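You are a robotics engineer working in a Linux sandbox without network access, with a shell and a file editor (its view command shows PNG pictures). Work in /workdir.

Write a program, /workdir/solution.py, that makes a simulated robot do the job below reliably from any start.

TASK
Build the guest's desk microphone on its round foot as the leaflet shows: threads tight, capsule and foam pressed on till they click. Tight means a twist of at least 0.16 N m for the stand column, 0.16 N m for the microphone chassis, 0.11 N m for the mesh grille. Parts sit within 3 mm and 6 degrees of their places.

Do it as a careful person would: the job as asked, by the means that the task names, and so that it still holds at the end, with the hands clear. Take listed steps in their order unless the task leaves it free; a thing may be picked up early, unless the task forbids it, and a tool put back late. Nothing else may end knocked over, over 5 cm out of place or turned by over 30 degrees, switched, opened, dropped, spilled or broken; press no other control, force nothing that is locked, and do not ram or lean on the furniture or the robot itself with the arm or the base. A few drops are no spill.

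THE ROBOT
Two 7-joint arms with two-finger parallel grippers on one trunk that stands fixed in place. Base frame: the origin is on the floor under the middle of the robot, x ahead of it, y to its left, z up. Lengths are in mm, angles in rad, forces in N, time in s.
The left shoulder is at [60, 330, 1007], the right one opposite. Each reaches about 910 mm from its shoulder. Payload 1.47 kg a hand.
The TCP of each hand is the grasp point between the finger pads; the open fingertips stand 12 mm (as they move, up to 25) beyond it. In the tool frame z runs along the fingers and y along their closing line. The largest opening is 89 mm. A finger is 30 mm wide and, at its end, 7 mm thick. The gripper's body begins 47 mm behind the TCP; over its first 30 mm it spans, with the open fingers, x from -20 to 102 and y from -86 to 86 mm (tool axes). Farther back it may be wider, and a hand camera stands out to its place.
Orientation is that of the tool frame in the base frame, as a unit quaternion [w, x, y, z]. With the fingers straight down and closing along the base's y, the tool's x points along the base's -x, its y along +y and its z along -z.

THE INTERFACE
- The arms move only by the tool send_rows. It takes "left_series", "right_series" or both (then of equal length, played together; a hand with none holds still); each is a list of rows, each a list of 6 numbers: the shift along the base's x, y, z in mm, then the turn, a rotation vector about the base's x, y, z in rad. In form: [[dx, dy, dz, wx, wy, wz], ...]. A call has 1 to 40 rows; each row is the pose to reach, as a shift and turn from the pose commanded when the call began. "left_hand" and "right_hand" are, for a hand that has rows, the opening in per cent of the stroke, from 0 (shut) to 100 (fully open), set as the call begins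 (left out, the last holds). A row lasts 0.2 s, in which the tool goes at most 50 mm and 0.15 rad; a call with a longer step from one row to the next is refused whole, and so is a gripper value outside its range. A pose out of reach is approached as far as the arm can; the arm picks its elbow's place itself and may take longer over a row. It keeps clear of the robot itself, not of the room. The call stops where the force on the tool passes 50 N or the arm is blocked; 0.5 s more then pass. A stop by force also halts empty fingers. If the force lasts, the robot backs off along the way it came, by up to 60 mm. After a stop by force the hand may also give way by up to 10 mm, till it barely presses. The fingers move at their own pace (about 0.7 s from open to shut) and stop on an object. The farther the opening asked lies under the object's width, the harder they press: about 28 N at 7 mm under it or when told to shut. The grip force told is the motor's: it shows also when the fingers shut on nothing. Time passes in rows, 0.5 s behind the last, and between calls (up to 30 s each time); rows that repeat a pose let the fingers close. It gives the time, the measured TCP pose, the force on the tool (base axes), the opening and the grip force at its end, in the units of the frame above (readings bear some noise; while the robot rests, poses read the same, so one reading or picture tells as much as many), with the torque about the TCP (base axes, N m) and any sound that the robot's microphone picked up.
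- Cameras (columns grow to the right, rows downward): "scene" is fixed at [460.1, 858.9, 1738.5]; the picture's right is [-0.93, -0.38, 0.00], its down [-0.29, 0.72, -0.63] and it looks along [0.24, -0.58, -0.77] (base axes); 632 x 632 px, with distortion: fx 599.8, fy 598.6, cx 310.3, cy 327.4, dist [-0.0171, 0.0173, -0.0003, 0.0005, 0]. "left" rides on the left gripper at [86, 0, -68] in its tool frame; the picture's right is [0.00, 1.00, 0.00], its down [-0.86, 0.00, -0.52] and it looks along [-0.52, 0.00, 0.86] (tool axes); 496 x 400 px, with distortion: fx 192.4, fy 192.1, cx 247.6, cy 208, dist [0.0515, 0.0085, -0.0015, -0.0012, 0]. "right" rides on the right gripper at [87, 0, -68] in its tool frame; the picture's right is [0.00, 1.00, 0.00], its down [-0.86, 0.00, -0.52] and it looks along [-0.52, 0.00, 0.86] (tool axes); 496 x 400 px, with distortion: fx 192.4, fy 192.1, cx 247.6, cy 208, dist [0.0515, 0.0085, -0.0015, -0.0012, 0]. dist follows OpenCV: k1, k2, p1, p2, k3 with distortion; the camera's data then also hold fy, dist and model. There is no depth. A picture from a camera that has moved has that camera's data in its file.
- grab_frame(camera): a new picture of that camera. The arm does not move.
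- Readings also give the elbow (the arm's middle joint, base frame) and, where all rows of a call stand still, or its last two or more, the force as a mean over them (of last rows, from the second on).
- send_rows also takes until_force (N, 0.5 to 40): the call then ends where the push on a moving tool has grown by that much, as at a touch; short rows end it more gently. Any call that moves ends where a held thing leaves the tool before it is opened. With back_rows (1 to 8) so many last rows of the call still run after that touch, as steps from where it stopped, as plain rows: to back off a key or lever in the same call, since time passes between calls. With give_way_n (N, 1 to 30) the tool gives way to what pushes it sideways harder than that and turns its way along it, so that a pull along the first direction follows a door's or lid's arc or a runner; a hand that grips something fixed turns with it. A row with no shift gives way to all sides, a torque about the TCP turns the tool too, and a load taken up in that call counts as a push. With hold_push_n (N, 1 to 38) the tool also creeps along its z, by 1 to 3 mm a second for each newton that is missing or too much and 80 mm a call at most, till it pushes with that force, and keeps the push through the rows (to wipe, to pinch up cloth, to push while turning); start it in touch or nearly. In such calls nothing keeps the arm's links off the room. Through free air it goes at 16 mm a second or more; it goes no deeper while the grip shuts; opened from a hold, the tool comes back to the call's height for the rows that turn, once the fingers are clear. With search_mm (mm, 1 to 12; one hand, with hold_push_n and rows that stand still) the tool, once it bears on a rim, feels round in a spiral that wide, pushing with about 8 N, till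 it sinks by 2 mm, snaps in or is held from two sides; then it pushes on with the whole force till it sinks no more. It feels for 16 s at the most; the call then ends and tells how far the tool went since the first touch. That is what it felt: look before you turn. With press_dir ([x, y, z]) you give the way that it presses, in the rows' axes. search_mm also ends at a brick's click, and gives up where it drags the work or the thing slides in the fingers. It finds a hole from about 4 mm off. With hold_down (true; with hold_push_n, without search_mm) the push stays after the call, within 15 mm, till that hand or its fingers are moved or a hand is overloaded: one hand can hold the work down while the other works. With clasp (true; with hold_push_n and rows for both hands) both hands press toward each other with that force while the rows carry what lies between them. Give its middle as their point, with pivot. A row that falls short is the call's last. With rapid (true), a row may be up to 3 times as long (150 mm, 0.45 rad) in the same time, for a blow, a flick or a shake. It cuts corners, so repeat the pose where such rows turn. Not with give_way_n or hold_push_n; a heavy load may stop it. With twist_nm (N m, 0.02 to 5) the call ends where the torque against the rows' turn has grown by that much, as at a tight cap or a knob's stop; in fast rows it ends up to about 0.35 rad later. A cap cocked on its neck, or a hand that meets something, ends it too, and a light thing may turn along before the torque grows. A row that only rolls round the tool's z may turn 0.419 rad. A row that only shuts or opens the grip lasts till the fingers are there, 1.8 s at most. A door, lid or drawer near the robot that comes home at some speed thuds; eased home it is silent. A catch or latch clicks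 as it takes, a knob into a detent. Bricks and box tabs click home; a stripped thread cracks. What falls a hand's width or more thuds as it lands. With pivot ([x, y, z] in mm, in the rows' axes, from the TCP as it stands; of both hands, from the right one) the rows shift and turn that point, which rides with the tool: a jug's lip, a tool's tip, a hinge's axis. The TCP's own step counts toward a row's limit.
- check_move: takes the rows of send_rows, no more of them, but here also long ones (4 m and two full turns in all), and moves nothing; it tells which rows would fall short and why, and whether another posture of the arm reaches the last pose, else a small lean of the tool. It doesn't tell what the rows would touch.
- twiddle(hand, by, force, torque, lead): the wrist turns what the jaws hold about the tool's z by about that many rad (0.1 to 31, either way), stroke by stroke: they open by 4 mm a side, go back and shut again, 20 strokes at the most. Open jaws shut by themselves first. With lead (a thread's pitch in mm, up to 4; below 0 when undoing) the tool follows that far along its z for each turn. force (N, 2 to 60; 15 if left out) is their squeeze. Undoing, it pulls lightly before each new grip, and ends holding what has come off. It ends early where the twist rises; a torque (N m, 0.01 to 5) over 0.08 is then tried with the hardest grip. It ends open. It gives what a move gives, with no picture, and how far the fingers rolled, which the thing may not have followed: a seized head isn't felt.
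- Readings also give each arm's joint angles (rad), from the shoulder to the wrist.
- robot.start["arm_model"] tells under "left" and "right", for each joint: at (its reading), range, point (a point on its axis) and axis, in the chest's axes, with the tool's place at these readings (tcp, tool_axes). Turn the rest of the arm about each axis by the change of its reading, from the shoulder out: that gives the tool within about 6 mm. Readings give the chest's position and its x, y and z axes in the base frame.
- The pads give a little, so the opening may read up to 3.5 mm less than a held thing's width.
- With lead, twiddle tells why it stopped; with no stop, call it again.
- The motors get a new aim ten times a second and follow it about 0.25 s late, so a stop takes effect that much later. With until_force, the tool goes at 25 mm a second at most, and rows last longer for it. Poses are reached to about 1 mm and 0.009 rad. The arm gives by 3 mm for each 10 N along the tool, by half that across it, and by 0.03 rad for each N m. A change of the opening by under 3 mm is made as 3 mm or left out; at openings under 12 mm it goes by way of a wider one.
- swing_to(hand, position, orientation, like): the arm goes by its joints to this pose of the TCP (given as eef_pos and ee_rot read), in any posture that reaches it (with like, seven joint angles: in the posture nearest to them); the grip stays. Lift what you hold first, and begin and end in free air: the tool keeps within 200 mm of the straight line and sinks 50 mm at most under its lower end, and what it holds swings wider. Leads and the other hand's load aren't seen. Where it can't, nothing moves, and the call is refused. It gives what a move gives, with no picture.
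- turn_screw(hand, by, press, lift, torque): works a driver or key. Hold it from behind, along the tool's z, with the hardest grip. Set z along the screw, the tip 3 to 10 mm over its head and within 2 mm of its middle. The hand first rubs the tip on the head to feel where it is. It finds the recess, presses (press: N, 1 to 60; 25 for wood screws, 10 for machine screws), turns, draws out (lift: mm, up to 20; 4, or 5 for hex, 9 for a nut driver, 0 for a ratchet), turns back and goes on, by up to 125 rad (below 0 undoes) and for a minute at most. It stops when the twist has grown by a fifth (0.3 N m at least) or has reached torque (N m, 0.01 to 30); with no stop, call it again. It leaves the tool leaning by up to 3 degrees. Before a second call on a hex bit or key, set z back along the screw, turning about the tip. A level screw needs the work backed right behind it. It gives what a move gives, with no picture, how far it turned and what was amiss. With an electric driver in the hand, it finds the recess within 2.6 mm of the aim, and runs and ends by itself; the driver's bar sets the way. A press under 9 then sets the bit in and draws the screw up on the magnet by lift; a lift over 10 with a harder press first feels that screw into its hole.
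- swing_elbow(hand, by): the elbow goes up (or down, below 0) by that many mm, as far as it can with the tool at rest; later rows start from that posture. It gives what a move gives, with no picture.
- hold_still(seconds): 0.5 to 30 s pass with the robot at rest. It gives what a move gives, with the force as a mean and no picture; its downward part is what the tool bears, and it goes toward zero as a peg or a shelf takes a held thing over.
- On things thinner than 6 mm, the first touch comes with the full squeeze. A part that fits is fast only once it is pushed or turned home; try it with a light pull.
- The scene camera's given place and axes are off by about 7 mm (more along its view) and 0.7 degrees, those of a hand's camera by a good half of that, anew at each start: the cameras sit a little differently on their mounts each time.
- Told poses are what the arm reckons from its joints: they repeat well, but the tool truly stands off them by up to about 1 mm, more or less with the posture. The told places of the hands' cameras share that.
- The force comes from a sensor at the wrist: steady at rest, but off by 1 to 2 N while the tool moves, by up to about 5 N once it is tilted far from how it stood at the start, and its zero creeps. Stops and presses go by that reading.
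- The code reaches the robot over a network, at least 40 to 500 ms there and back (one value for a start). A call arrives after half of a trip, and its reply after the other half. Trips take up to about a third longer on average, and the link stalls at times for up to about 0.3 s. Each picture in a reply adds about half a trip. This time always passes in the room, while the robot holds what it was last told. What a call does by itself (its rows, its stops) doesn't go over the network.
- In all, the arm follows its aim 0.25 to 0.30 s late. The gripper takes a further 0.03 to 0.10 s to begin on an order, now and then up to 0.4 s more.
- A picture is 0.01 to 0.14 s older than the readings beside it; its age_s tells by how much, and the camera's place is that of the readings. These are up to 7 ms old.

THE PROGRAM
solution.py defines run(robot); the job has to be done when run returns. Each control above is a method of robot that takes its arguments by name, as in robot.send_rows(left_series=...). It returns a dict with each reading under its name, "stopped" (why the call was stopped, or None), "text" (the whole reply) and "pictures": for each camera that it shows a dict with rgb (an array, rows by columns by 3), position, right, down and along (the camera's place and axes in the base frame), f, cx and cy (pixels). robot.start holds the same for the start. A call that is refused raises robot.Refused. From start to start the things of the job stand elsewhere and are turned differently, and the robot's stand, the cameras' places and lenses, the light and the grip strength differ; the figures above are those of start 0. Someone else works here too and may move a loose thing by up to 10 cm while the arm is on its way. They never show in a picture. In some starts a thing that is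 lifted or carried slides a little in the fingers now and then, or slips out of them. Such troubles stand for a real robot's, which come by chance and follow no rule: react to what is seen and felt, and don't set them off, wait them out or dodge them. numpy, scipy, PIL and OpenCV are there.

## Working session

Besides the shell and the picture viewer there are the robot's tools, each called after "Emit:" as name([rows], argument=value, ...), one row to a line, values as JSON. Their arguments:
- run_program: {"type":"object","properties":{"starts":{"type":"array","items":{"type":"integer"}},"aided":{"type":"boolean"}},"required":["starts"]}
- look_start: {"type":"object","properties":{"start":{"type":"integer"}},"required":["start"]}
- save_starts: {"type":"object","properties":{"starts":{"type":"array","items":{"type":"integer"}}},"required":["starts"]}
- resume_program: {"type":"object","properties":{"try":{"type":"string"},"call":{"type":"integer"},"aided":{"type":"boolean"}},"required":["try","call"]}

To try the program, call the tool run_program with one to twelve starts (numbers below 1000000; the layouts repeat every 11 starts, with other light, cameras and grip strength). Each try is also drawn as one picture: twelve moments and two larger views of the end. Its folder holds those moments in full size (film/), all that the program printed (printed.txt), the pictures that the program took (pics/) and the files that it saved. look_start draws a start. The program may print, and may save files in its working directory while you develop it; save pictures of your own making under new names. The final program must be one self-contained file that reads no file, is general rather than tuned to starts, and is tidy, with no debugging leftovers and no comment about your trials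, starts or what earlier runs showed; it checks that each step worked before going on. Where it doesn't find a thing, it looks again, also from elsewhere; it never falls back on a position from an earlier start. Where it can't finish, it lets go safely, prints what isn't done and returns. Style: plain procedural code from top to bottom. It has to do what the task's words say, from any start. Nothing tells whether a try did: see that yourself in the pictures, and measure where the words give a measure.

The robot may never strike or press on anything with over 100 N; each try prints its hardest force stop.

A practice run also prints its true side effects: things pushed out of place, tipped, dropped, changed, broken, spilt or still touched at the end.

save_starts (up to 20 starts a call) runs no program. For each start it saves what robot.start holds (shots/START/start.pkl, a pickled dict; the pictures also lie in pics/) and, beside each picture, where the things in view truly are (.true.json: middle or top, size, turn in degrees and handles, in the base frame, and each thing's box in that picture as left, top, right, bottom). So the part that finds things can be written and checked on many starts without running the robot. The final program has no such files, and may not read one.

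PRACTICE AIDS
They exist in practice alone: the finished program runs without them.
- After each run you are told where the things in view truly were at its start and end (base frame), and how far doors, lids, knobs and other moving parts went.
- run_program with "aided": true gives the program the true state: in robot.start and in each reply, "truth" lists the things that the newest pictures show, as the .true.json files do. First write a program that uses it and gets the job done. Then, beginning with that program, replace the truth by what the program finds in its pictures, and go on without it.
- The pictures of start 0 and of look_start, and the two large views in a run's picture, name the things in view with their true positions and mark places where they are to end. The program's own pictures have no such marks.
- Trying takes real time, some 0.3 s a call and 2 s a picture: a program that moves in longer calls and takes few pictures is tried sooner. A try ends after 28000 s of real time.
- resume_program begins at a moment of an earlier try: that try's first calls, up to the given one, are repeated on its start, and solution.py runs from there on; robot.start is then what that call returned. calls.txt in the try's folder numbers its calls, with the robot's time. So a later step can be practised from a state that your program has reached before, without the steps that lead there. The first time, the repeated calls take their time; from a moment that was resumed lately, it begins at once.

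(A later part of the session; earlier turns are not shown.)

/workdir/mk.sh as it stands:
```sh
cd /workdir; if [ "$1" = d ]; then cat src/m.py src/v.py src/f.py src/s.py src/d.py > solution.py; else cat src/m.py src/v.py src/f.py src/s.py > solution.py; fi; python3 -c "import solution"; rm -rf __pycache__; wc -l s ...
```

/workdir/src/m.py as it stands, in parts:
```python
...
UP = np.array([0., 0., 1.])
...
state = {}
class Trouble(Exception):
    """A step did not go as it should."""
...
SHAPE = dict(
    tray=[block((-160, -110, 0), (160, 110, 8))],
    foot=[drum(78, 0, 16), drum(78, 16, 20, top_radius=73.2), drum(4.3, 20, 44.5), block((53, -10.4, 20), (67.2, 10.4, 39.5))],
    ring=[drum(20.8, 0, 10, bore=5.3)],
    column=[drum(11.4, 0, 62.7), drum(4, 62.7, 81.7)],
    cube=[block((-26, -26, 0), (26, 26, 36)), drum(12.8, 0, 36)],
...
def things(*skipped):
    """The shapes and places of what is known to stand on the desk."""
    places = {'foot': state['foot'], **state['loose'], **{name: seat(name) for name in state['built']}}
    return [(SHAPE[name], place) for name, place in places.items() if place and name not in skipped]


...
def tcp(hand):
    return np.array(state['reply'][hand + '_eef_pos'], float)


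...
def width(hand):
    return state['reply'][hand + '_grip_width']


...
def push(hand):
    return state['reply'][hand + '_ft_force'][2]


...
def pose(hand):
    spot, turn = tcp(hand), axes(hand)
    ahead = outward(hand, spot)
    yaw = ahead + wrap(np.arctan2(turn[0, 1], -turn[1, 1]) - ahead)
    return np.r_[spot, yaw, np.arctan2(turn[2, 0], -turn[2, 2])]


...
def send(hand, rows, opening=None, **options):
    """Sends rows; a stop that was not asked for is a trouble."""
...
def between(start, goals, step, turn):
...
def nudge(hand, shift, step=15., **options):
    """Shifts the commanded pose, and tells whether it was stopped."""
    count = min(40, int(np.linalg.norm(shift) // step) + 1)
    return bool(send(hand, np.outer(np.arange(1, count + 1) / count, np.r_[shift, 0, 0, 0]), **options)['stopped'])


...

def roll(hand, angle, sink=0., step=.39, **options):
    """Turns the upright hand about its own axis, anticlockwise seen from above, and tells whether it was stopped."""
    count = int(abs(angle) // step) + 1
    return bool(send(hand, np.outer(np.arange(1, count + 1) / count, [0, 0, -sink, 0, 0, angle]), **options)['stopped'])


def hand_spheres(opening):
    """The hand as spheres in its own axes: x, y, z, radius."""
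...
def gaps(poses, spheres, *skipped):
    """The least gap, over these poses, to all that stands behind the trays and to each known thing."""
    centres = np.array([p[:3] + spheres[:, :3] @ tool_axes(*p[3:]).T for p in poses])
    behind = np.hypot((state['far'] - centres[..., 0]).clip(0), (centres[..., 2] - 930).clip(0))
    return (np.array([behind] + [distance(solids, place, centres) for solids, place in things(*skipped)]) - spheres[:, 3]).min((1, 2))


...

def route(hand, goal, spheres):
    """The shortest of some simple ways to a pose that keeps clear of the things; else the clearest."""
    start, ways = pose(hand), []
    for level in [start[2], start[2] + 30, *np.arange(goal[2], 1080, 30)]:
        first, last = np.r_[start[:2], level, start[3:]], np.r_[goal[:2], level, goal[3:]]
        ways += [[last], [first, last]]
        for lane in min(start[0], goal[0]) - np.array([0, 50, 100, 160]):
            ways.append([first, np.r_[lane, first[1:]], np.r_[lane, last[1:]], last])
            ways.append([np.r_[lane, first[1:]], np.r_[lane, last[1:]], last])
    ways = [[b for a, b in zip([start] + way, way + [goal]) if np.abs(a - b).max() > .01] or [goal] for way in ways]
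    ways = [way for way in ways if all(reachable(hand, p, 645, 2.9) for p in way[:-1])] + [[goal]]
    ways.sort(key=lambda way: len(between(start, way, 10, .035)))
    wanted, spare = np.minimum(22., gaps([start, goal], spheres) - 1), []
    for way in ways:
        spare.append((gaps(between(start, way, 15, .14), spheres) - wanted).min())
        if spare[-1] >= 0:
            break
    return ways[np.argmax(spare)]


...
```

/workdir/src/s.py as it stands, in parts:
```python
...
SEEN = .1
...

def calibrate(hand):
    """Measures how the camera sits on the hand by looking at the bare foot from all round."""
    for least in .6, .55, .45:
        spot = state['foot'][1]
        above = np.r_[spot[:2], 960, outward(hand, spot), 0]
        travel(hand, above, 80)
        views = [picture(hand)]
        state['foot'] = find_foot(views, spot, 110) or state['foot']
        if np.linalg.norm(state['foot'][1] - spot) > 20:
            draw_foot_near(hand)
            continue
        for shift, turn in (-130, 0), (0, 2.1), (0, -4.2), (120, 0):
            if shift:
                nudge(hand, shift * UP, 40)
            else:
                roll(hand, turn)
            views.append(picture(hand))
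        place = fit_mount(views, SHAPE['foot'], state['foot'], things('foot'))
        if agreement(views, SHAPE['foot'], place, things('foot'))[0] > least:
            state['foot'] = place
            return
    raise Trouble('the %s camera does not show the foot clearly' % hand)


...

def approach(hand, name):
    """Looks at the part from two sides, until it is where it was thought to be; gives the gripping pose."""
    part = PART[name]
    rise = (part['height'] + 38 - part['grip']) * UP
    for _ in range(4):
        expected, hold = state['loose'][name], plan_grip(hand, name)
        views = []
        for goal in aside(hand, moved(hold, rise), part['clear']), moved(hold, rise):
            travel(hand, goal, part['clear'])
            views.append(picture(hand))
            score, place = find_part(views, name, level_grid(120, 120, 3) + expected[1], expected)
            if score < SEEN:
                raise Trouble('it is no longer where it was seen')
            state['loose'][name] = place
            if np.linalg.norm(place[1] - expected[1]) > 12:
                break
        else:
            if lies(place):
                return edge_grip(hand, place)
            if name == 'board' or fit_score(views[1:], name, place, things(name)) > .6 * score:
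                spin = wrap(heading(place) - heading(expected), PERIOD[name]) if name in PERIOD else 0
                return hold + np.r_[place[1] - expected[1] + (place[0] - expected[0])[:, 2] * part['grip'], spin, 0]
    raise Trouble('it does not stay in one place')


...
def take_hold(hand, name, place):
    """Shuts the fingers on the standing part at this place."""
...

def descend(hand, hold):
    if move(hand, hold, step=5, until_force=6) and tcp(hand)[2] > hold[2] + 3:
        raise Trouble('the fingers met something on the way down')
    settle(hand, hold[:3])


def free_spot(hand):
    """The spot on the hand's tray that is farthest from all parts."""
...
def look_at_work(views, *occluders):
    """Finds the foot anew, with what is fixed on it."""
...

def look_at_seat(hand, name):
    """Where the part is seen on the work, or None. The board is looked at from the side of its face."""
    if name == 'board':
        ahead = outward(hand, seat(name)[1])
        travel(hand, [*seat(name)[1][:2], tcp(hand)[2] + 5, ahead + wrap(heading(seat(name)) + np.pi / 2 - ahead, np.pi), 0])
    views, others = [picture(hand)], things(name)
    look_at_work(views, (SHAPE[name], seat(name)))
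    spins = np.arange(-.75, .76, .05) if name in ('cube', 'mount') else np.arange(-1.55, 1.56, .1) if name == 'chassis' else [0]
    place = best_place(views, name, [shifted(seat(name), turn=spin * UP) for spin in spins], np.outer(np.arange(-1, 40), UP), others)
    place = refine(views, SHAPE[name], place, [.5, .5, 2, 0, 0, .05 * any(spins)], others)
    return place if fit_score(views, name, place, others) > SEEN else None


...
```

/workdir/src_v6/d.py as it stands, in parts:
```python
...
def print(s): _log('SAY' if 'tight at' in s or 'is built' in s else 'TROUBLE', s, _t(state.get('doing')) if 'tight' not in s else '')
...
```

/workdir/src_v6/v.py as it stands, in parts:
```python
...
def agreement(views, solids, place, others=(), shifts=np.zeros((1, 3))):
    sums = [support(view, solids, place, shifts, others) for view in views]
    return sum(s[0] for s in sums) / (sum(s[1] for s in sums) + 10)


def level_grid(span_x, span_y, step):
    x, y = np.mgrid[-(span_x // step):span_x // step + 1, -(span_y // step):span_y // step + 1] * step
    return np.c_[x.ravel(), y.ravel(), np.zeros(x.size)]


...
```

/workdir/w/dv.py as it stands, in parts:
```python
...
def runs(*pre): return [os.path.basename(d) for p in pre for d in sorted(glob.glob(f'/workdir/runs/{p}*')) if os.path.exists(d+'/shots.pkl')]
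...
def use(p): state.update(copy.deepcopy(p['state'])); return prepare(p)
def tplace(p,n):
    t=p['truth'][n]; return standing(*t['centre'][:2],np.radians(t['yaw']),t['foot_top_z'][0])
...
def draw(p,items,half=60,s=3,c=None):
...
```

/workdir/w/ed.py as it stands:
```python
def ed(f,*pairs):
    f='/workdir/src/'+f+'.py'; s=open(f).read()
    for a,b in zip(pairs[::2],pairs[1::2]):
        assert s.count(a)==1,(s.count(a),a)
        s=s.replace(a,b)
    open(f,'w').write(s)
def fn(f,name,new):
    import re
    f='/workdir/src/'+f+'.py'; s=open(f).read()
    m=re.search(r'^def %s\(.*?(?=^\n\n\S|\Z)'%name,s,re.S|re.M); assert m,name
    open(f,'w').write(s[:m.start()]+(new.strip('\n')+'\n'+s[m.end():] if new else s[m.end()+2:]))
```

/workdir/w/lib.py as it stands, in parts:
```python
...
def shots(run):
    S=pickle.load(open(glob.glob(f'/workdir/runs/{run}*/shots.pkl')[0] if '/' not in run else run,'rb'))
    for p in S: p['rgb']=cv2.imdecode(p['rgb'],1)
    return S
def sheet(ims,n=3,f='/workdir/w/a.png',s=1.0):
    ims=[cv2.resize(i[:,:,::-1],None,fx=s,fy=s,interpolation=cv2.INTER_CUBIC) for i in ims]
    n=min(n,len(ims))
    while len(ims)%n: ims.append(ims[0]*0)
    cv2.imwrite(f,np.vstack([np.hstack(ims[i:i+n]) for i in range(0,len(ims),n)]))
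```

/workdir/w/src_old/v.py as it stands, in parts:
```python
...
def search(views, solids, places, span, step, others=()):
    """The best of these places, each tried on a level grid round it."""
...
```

```bash
cd /workdir/w; cat > t1.py <<'E'
from dv import *
import dv,re
old=re.search(r'^def route\(.*?(?=^\n\n\S)',open('/workdir/src_v6/m.py').read(),re.S|re.M)[0].replace('def route','def route0')
exec(old,dv.__dict__); route0=dv.route0
def at(p):
    state.update(copy.deepcopy(p['state'])); q=np.roll(Rot.from_matrix(p['axes']).as_quat(),1); h=p['hand']
    state['reply']={h+'_eef_pos':p['tcp'],h+'_ee_rot':q,h+'_grip_width':p['width']}
for r in runs('037'):
    S=shots(r); n=0; T=0
    for a,b in zip(S,S[1:75]):
        if a['hand']!=b['hand'] or (a['tag'],b['tag']) not in (('look_at_seat','approach'),('approach','approach'),('calibrate','approach')): continue
        h=a['hand']; at(b); g=pose(h); st=copy.deepcopy(b['state']); at(a); state.update(st); s=pose(h)
        sp=hand_spheres(max(a['width'],b['width'])); t=time.time(); w=route(h,g,sp); T=max(T,time.time()-t); w0=route0(h,g,sp); n+=1
        want=np.minimum(22,gaps([s,g],sp)-1)
        f=lambda w:(gaps(between(s,w,15,.14),sp)-want).min()
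        if f(w0)<-5 or f(w)<0: print(r[-2:],a['tag'][:6],state.get('doing'),'old %.0f len %d  new %.0f len %d'%(f(w0),len(between(s,w0,10,.035)),f(w),len(between(s,w,10,.035))),'minx',round(min(p[0] for p in w)))
    print(r,n,round(T,2))
E
timeout 550 python3 t1.py
```

```text
037_start52 17 0.18
037_start55 14 0.12
56 look_a column old -6 len 32  new 3 len 40 minx 533
037_start56 21 0.19
59 look_a foam old -5 len 58  new -5 len 58 minx 711
037_start59 22 0.25
037_start62 19 0.13
037_start64 20 0.13
65 look_a capsule old -9 len 44  new 1 len 48 minx 619
037_start65 19 0.19
037_start68 19 0.11
037_start69 19 0.13
71 look_a mount old -21 len 53  new 1 len 69 minx 584
037_start71 19 0.2
```

```bash
cd /workdir/w; cat > sc.py <<'E'
import glob,re,sys,collections,numpy as np
D=collections.defaultdict(list)
for pre in sys.argv[1:]:
  for f in glob.glob(f'/workdir/runs/{pre}*/log.txt'):
    for l in open(f):
        m=re.search(r' find (\w+) \[([^\]]*)\] ([-\d.]+)',l)
        if m: D[m[1],len(m[2].split(','))>2,'BAD' in l].append(float(m[3]))
for n in 'ring column cube mount chassis board sleeve capsule grille foam screen'.split():
    print(n,*['%s%s %s'%('ov' if o else 'near','BAD' if b else '',sorted(D[n,o,b])[-4:] if b else sorted(D[n,o,b])[:3]+[np.median(D[n,o,b]).round(2).item()]) for o in (1,0) for b in (0,1) if D[n,o,b]])
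E
python3 sc.py 027 036 037; grep -B3 -A12 "TROUBLE" ../runs/037_start59/log.txt | cut -c1-150 | sed -E 's/q \[[^]]*\]//' | tail -22
```

```text
ring ov [0.52, 0.59, 0.59, 0.65] near [0.69, 0.69, 0.7, 0.73]
column ov [0.27, 0.27, 0.28, 0.35] near [0.3, 0.32, 0.33, 0.41]
cube ov [0.44, 0.45, 0.46, 0.58] near [0.55, 0.66, 0.67, 0.71]
mount ov [0.28, 0.29, 0.31, 0.4] near [0.48, 0.48, 0.49, 0.52]
chassis ov [0.18, 0.22, 0.28, 0.33] near [0.23, 0.26, 0.26, 0.38] nearBAD [0.21, 0.23]
board ov [0.1, 0.1, 0.1, 0.15] ovBAD [0.15, 0.15, 0.16, 0.21] near [0.31, 0.4, 0.43, 0.55] nearBAD [0.39, 0.39, 0.39, 0.42]
sleeve ov [0.26, 0.27, 0.28, 0.33] near [0.34, 0.39, 0.39, 0.46] nearBAD [0.49]
capsule ov [0.22, 0.23, 0.25, 0.33] near [0.19, 0.3, 0.36, 0.51] nearBAD [0.48, 0.54]
grille ov [0.28, 0.28, 0.29, 0.39] near [0.29, 0.3, 0.31, 0.38] nearBAD [0.38]
foam ov [0.63, 0.64, 0.64, 0.7] near [0.6, 0.61, 0.62, 0.66] nearBAD [0.2]
screen ov [0.3, 0.32, 0.33, 0.4] ovBAD [0.14, 0.15, 0.28, 0.33] near [0.35, 0.36, 0.39, 0.46] nearBAD [0.08, 0.09, 0.1, 0.16]
 406   734 hold foam 51.5 [2.4 0. ] [-0.4 -0.  41.6] [ 0.1 -0.5 -0.2  0. ]
 407   734    . fit_part/pick_up/move r 5 [ 712.1 -456.3  838.4] F [0.  0.2 0.1] -0.01 w 54.3  <foam 91 -400 z754 y-89 t0>  ['stoppe
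 409   736    . fit_part/pick_up/move r 2 [ 711.7 -455.9  843.4] F [0.4 0.2 0.7] 0.01 w 54.3  <foam 91 -400 z754 y-89 t0>  
 410   738 TROUBLE The foam: it does not sit well in the fingers. <foam 91 -400 z754 y-89 t0>
 411   738    . fit/free_hand/move r 14 [ 712.6 -456.3  826.3] F [ 0.1 -0.1  0.9] 0.0 w 54.3  <foam 90 -400 z754 y-89 t0>  ['stopped
 412   741    . free_hand/let_go/grip r 1 [ 712.7 -456.3  826.5] F [ 0.2 -0.1  0.9] 0.01 w 82.3  <foam 90 -400 z754 y-89 t0>  
 413   742    . fit/free_hand/nudge r 5 [ 711.9 -456.5  887.1] F [0.2 0.1 0.7] 0.01 w 82.3  <foam 90 -400 z754 y-89 t0>  
 414   744    . withdraw/travel/move r 18 [ 429.4 -330.   999. ] F [0.2 0.  0.3] 0.0 w 82.3  <foam 90 -400 z754 y-89 t0>  
 415   749    . find_again/unfold/move r 2 [ 429.4 -329.5 1060.2] F [0.1 0.3 0.6] 0.0 w 82.3  <foam 90 -400 z754 y-89 t0>  
 416   750    . fit/find_again/unfold r 0 [ 499.2 -369.9 1059.6] F [ 0.  -0.1  0.7] 0.01 w 82.3  <foam 90 -400 z754 y-89 t0>  
 417   753    . find_again/overview/move r 2 [ 500.9 -380.4 1035.9] F [-0.2  0.   0.8] 0.02 w 88.8  <foam 90 -400 z754 y-89 t0>  
 419   754    . find_again/overview/move r 5 [ 399.3 -249.7 1034.4] F [-0.1  0.3  0.4] -0.01 w 88.8  <foam 90 -400 z754 y-89 t0>  
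 421   757    . find_again/overview/move r 5 [ 591.3 -269.5 1035.5] F [0.2 0.8 0.6] -0.04 w 88.8  <foam 90 -400 z754 y-89 t0>  
 423   759    . find_again/overview/move r 5 [ 559.4  -81.3 1034.5] F [ 0.2 -0.2  1. ] 0.03 w 88.8  <foam 90 -400 z754 y-89 t0>  
 424   762 find foam [73, 74, 75, 76] 0.68 [ 1.6 -0.8  0.1  0. ] 
 425   762    . approach/travel/move r 20 [ 715.3 -452.9  856.2] F [0.5 0.  0.4] 0.0 w 82.0  <foam 90 -400 z754 y-89 t0>  
```

```bash
cd /workdir/w; awk '$1>=394 && $1<=406' ../runs/037_start59/log.txt | cut -c1-150 | sed -E 's/q \[[^]]*\]//'; cat > t1.py <<'E'
from dv import *
S=shots('037_start59')
ims=[]
for i,p in enumerate(S):
    if 396<=p['call']<=410:
        use(p); print(i,p['call'],p['tag'],p['truth']['tray']['centre'],p['truth']['foam']['centre']); ims.append(draw(p,[('foam',tplace(p,'foam'))],190,1.2,c=(248,200)))
sheet(ims[:6],3)
E
python3 t1.py
```

```text
 394   714    . fit_part/tighten/roll r 1 [624.1 -52.8 971.9] F [0.8 0.2 3.8] 0.24 w 47.9  <grille 0 0 z934 y-104 t0>  
 394   715 SAY The grille is tight at 0.21 N m. 
 394   715 tight grille <grille 0 0 z934 y-104 t0> <foot 624 -53 z750 y-89 t0> <column 0 0 z780 y-130 t0> <mount 0 0 z842 y-87 t0>
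 395   715    . fit_part/let_go/grip r 1 [623.7 -53.1 970.4] F [0.1 0.2 0.5] 0.01 w 70.0  <grille 0 0 z934 y-104 t0>  
 396   717    . fit/fit_part/nudge r 4 [ 623.5  -53.6 1019.5] F [0.  0.3 0.3] 0.0 w 70.0  <grille 0 0 z934 y-104 t0>  
 397   718 work [67] [623.6 -53.2 750. ] [-0.4 -0.2 -0.   0.1]
 397   718 seated 67 [-0.8 -0.  41.5] <grille 0 0 z934 y-104 t0> False
 397   718 ===== foam
 398   718    . approach/travel/move r 16 [ 710.6 -451.3  856.1] F [0.2 0.1 1.1] 0.02 w 82.0  <foam 89 -403 z754 y-88 t0>  
 399   724 find foam [68] 0.66 [-0.9 -0.5 -0.2  0. ] 
 400   724    . approach/travel/move r 10 [ 710.8 -451.6  846.7] F [ 0.4 -0.1  0.7] 0.01 w 82.0  <foam 89 -403 z754 y-88 t0>  
 401   727 find foam [68, 69] 0.69 [-0.8 -0.4 -0.2  0. ] 
 402   727    . fit_part/pick_up/move r 1 [ 711.8 -455.7  838.6] F [-0.1  0.2  0.9] 0.0 w 82.0  <foam 89 -403 z754 y-88 t0>  
 403   729    . pick_up/descend/move r 9 [ 712.6 -457.5  794.8] F [0.2 0.  0.8] 0.01 w 82.0  <foam 89 -403 z754 y-88 t0>  
 404   732    . descend/settle/nudge r 1 [ 711.8 -456.2  794.9] F [-0.1 -0.2  0.7] 0.01 w 82.0  <foam 89 -403 z754 y-88 t0>  
 405   733    . pick_up/take_hold/grip r 1 [ 711.9 -456.2  795.4] F [-0.5  0.   1.7] -0.01 w 51.5  <foam 88 -403 z754 y-88 t0>  
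 406   734 hold foam 51.5 [2.4 0. ] [-0.4 -0.  41.6] [ 0.1 -0.5 -0.2  0. ]
67 397 look_at_seat [689.0, 224.0, 762.0] [713.0, -456.0, 781.0]
68 399 approach [660.0, -367.0, 758.0] [713.0, -456.0, 781.0]
69 401 approach [660.0, -367.0, 758.0] [713.0, -456.0, 781.0]
70 406 take_hold [660.0, -367.0, 758.0] [712.0, -456.0, 781.0]
71 408 still_held [660.0, -367.0, 758.0] [715.0, -453.0, 781.0]
72 410 pick_up [660.0, -367.0, 758.0] [715.0, -453.0, 781.0]
```

View /workdir/w/a.png

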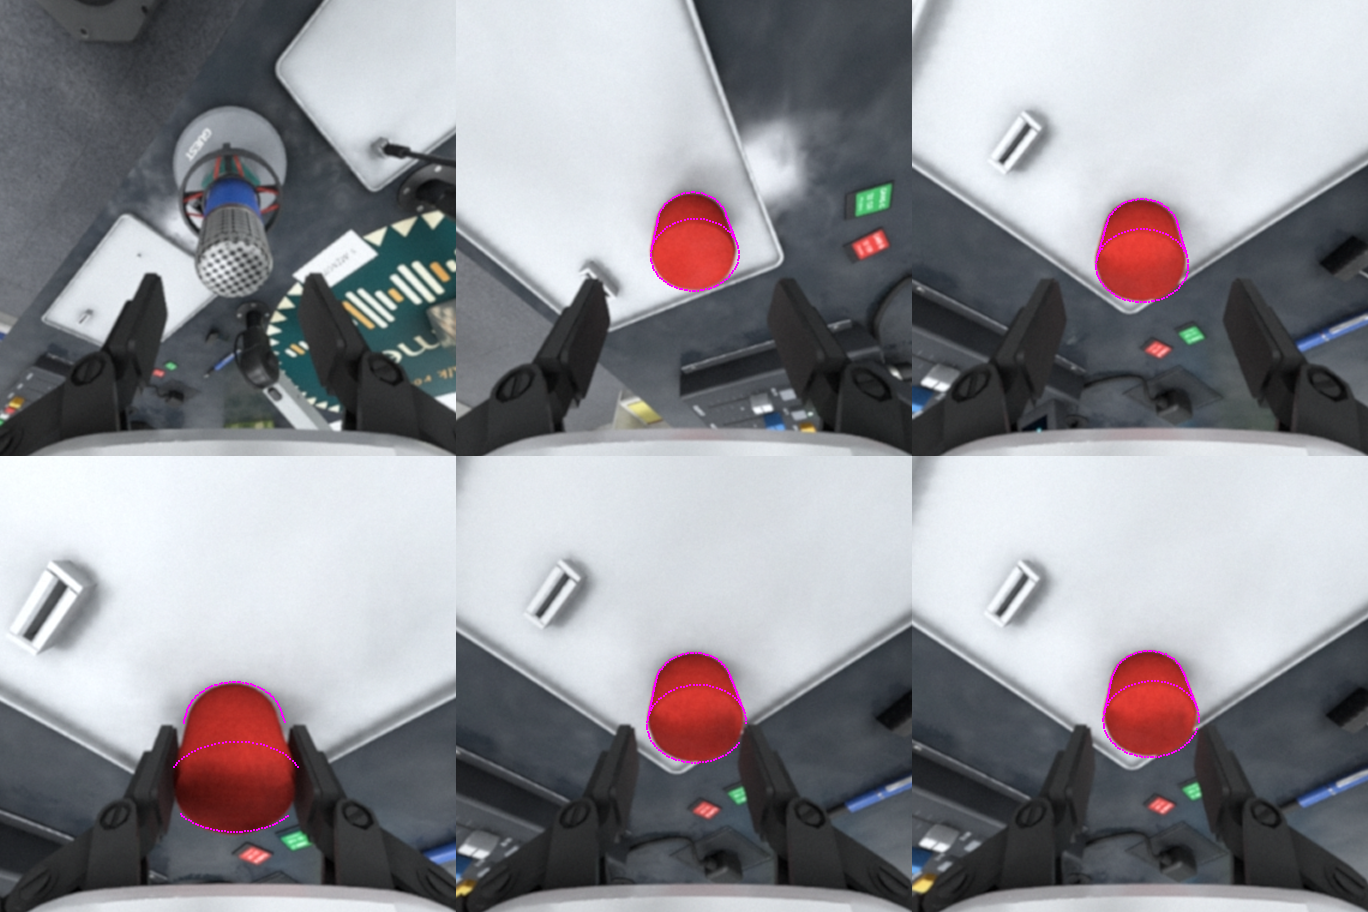

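```bash
cd /workdir/runs; for d in 017* 018* 019* 02[2-7]* 036* 037*; do [ -f $d/log.txt ] && grep -B2 -E "TROUBLE.*(slipped|left the tool)" $d/log.txt | grep -E "left the tool'|TROUBLE|in row" | head -2 | sed -E 's/q \[[^]]*\]//; s/F \[[^]]*\]//; s/\(.*hand\).*//' | cut -c1-150 | sed "s/^/$d /"; done 2>/dev/null | head -50
```

```text
019_start34  237   385    . fit_part/pick_up/nudge r 5 [ 593.  -310.4  866.8]  0.0 w 0.0  <board 11 -366 z754 y-91 t4>  ['stopped in row 5 
019_start34  237   386 TROUBLE board it slipped out of the fingers <board 11 -366 z754 y-91 t4>
019_start43  177   292    . fit_part/pick_up/nudge r 5 [ 618.  -195.2  878. ]  0.01 w 0.0  <chassis 7 -199 z754 y-88 t0>  ['stopped in row 5 
019_start43  177   294 TROUBLE chassis it slipped out of the fingers <chassis 7 -199 z754 y-88 t0>
022_start36  197   342    . fit_part/pick_up/nudge r 5 [ 555.6 -198.3  878.3]  -0.01 w 0.0  <chassis -62 -197 z754 y-85 t0>  ['stopped in row 5 
022_start36  197   344 TROUBLE chassis it slipped out of the fingers <chassis -62 -197 z754 y-85 t0>
024_start48  391   593    . fit_part/pick_up/nudge r 5 [ 711.2 -449.5  803.4]  0.0 w 56.4  <foam 92 -399 z762 y-88 t0>  ['stopped in row 1 
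024_start48  391   594 TROUBLE The foam: it slipped out of the fingers. <foam 92 -399 z762 y-88 t0>
024_start49  397   665    . fit_part/pick_up/nudge r 5 [ 735.3 -339.6  826.9]  -0.01 w 56.0  <foam 144 -388 z767 y-93 t0>  ['stopped in row 4 
024_start49  397   667 TROUBLE The foam: it slipped out of the fingers. <foam 144 -388 z767 y-93 t0>
027_start51  191   336    . fit_part/pick_up/move r 5 [ 527.5 -149.3  878.3]  0.0 w 0.0  <chassis -53 -202 z754 y-96 t0>  ['stopped in row 5 
027_start51  192   339 TROUBLE The chassis: it slipped out of the fingers. <chassis -53 -202 z754 y-96 t0>
027_start52  286   470    . fit_part/pick_up/move r 5 [ 578.2 -338.7  865.6]  -0.02 w 0.0  <board -38 -373 z754 y-92 t104>  ['stopped in row 5 
027_start52  287   473 TROUBLE The board: it slipped out of the fingers. <board -38 -373 z754 y-92 t105>
027_start55  266   475    . free_hand/travel/move r 8 [ 608.6 -124.6  935.2]  0.17 w 47.2  <chassis -19 -77 z872 y-88 t22>  ['stops so far: 1, the hardest at 54 N
027_start55  267   480 TROUBLE Stopped: it slipped out of the fingers. Not fitted: chassis, board, sleeve, capsule, grille, foam, screen. <chassis -20 -79 z870 y-
036_start64  215   356    . bring_over/travel/move r 12 [ 557.1 -214.5  975.8]  0.0 w 0.0  <chassis -70 -169 z754 y-89 t0>  ['stopped in row 5 
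036_start64  216   359 TROUBLE The chassis: it slipped out of the fingers. <chassis -70 -169 z754 y-89 t0>
037_start52  312   508    . bring_over/travel/move r 16 [ 577.2 -101.3  951.2]  -0.02 w 13.3  <sleeve -16 -190 z754 y-86 t0>  ['stopped in row 7 
037_start52  313   512 TROUBLE The sleeve: it slipped out of the fingers. <sleeve -16 -190 z754 y-86 t0>
037_start64   97   179    . fit_part/pick_up/move l 5 [570.7 220.7 859.1]  0.0 w 7.6  <column -56 274 z765 y-101 t0>  ['stopped in row 5 
037_start64   98   182 TROUBLE The column: it slipped out of the fingers. <column -56 274 z754 y-105 t0>
```

```bash
cd /workdir/w; cat > t1.py <<'E'
from dv import *
for r in runs('037'):
    S=shots(r); I=[i for i,p in enumerate(S) if p['tag']=='look_at_socket' and p['state']['held']][:4]; out=[]
    for i in I[::2]:
        views=[use(S[i]),use(S[i+1])]; place=state['loose']['screen']; state['loose']['screen']=None
        look_at_work(views, (SHAPE['screen'], place))
        shifts = np.vstack([level_grid(20, 20, 1) + z * UP for z in range(-9, 10)])
        a=agreement(views, SHAPE['screen'][:2], place, things(), shifts); out.append((round(a.max(),2).item(),shifts[a.argmax()]))
    print(r,out)
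E
timeout 550 python3 t1.py
```

```text
037_start52 [(0.37, array([-1., -1., -5.])), (0.35, array([ 0.,  1., -1.]))]
037_start55 [(0.42, array([0., 1., 0.]))]
037_start56 [(0.45, array([0., 0., 0.]))]
037_start59 [(0.42, array([ 0.,  0., -1.]))]
037_start62 [(0.4, array([-1.,  0.,  0.]))]
037_start64 [(0.35, array([-1.,  2.,  2.]))]
037_start65 [(0.36, array([-1.,  0., -1.]))]
037_start68 [(0.35, array([0., 0., 1.]))]
037_start69 [(0.43, array([2., 0., 1.]))]
037_start71 [(0.21, array([ -6., -14.,  -6.])), (0.22, array([-15., -16.,   3.]))]
```

```bash
cd /workdir/w; cat > e1.py <<'E'
from ed import *
ed('s','''        if score < SEEN:
            raise Trouble('it is no longer where it was seen')
        state['loose']['screen'] = place''','''        if score < 2 * SEEN:
            raise Trouble('it is no longer where it was seen')
        state['loose']['screen'] = place''',
'''    descend(hand, hold)
    take_hold(hand, 'screen', place)
    nudge(hand, 55 * UP, 5)
''','''    descend(hand, hold)
    free = load(hand)
    take_hold(hand, 'screen', place)
    nudge(hand, 55 * UP, 5)
    if load(hand) - free > 2.3:
        raise Trouble('the tray comes up with it')
''')
ed('m','''def roll(hand, angle''','''def load(hand):
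    """What the resting hand bears."""
    send(hand, np.zeros((4, 6)))
    return -push(hand)


def roll(hand, angle''')
E
python3 e1.py; cd ..; sh mk.sh d; cat w/sm.sh
```

```text
1500 solution.py
for d in /workdir/runs/$1*; do echo "--- $(basename $d)"; grep -E "BAD|TROUBLE|Traceback|Error|NOTE" $d/log.txt | cut -c1-150 | awk '{k=$3 $4 ($3=="find"?"":$5 $7 $8); if (c[k]++<2) print}'; grep -E "^ *[0-9]+ +[0-9]+ end" $d/log.txt | sed 's/ t0>/>/g; s/ 0 0 / /g; s/[<>]//g; s/\(ring\|sleeve\|capsule\|grille\|foam\)\([^y]*\) y-\?[0-9]*/\1\2/g'; done
```

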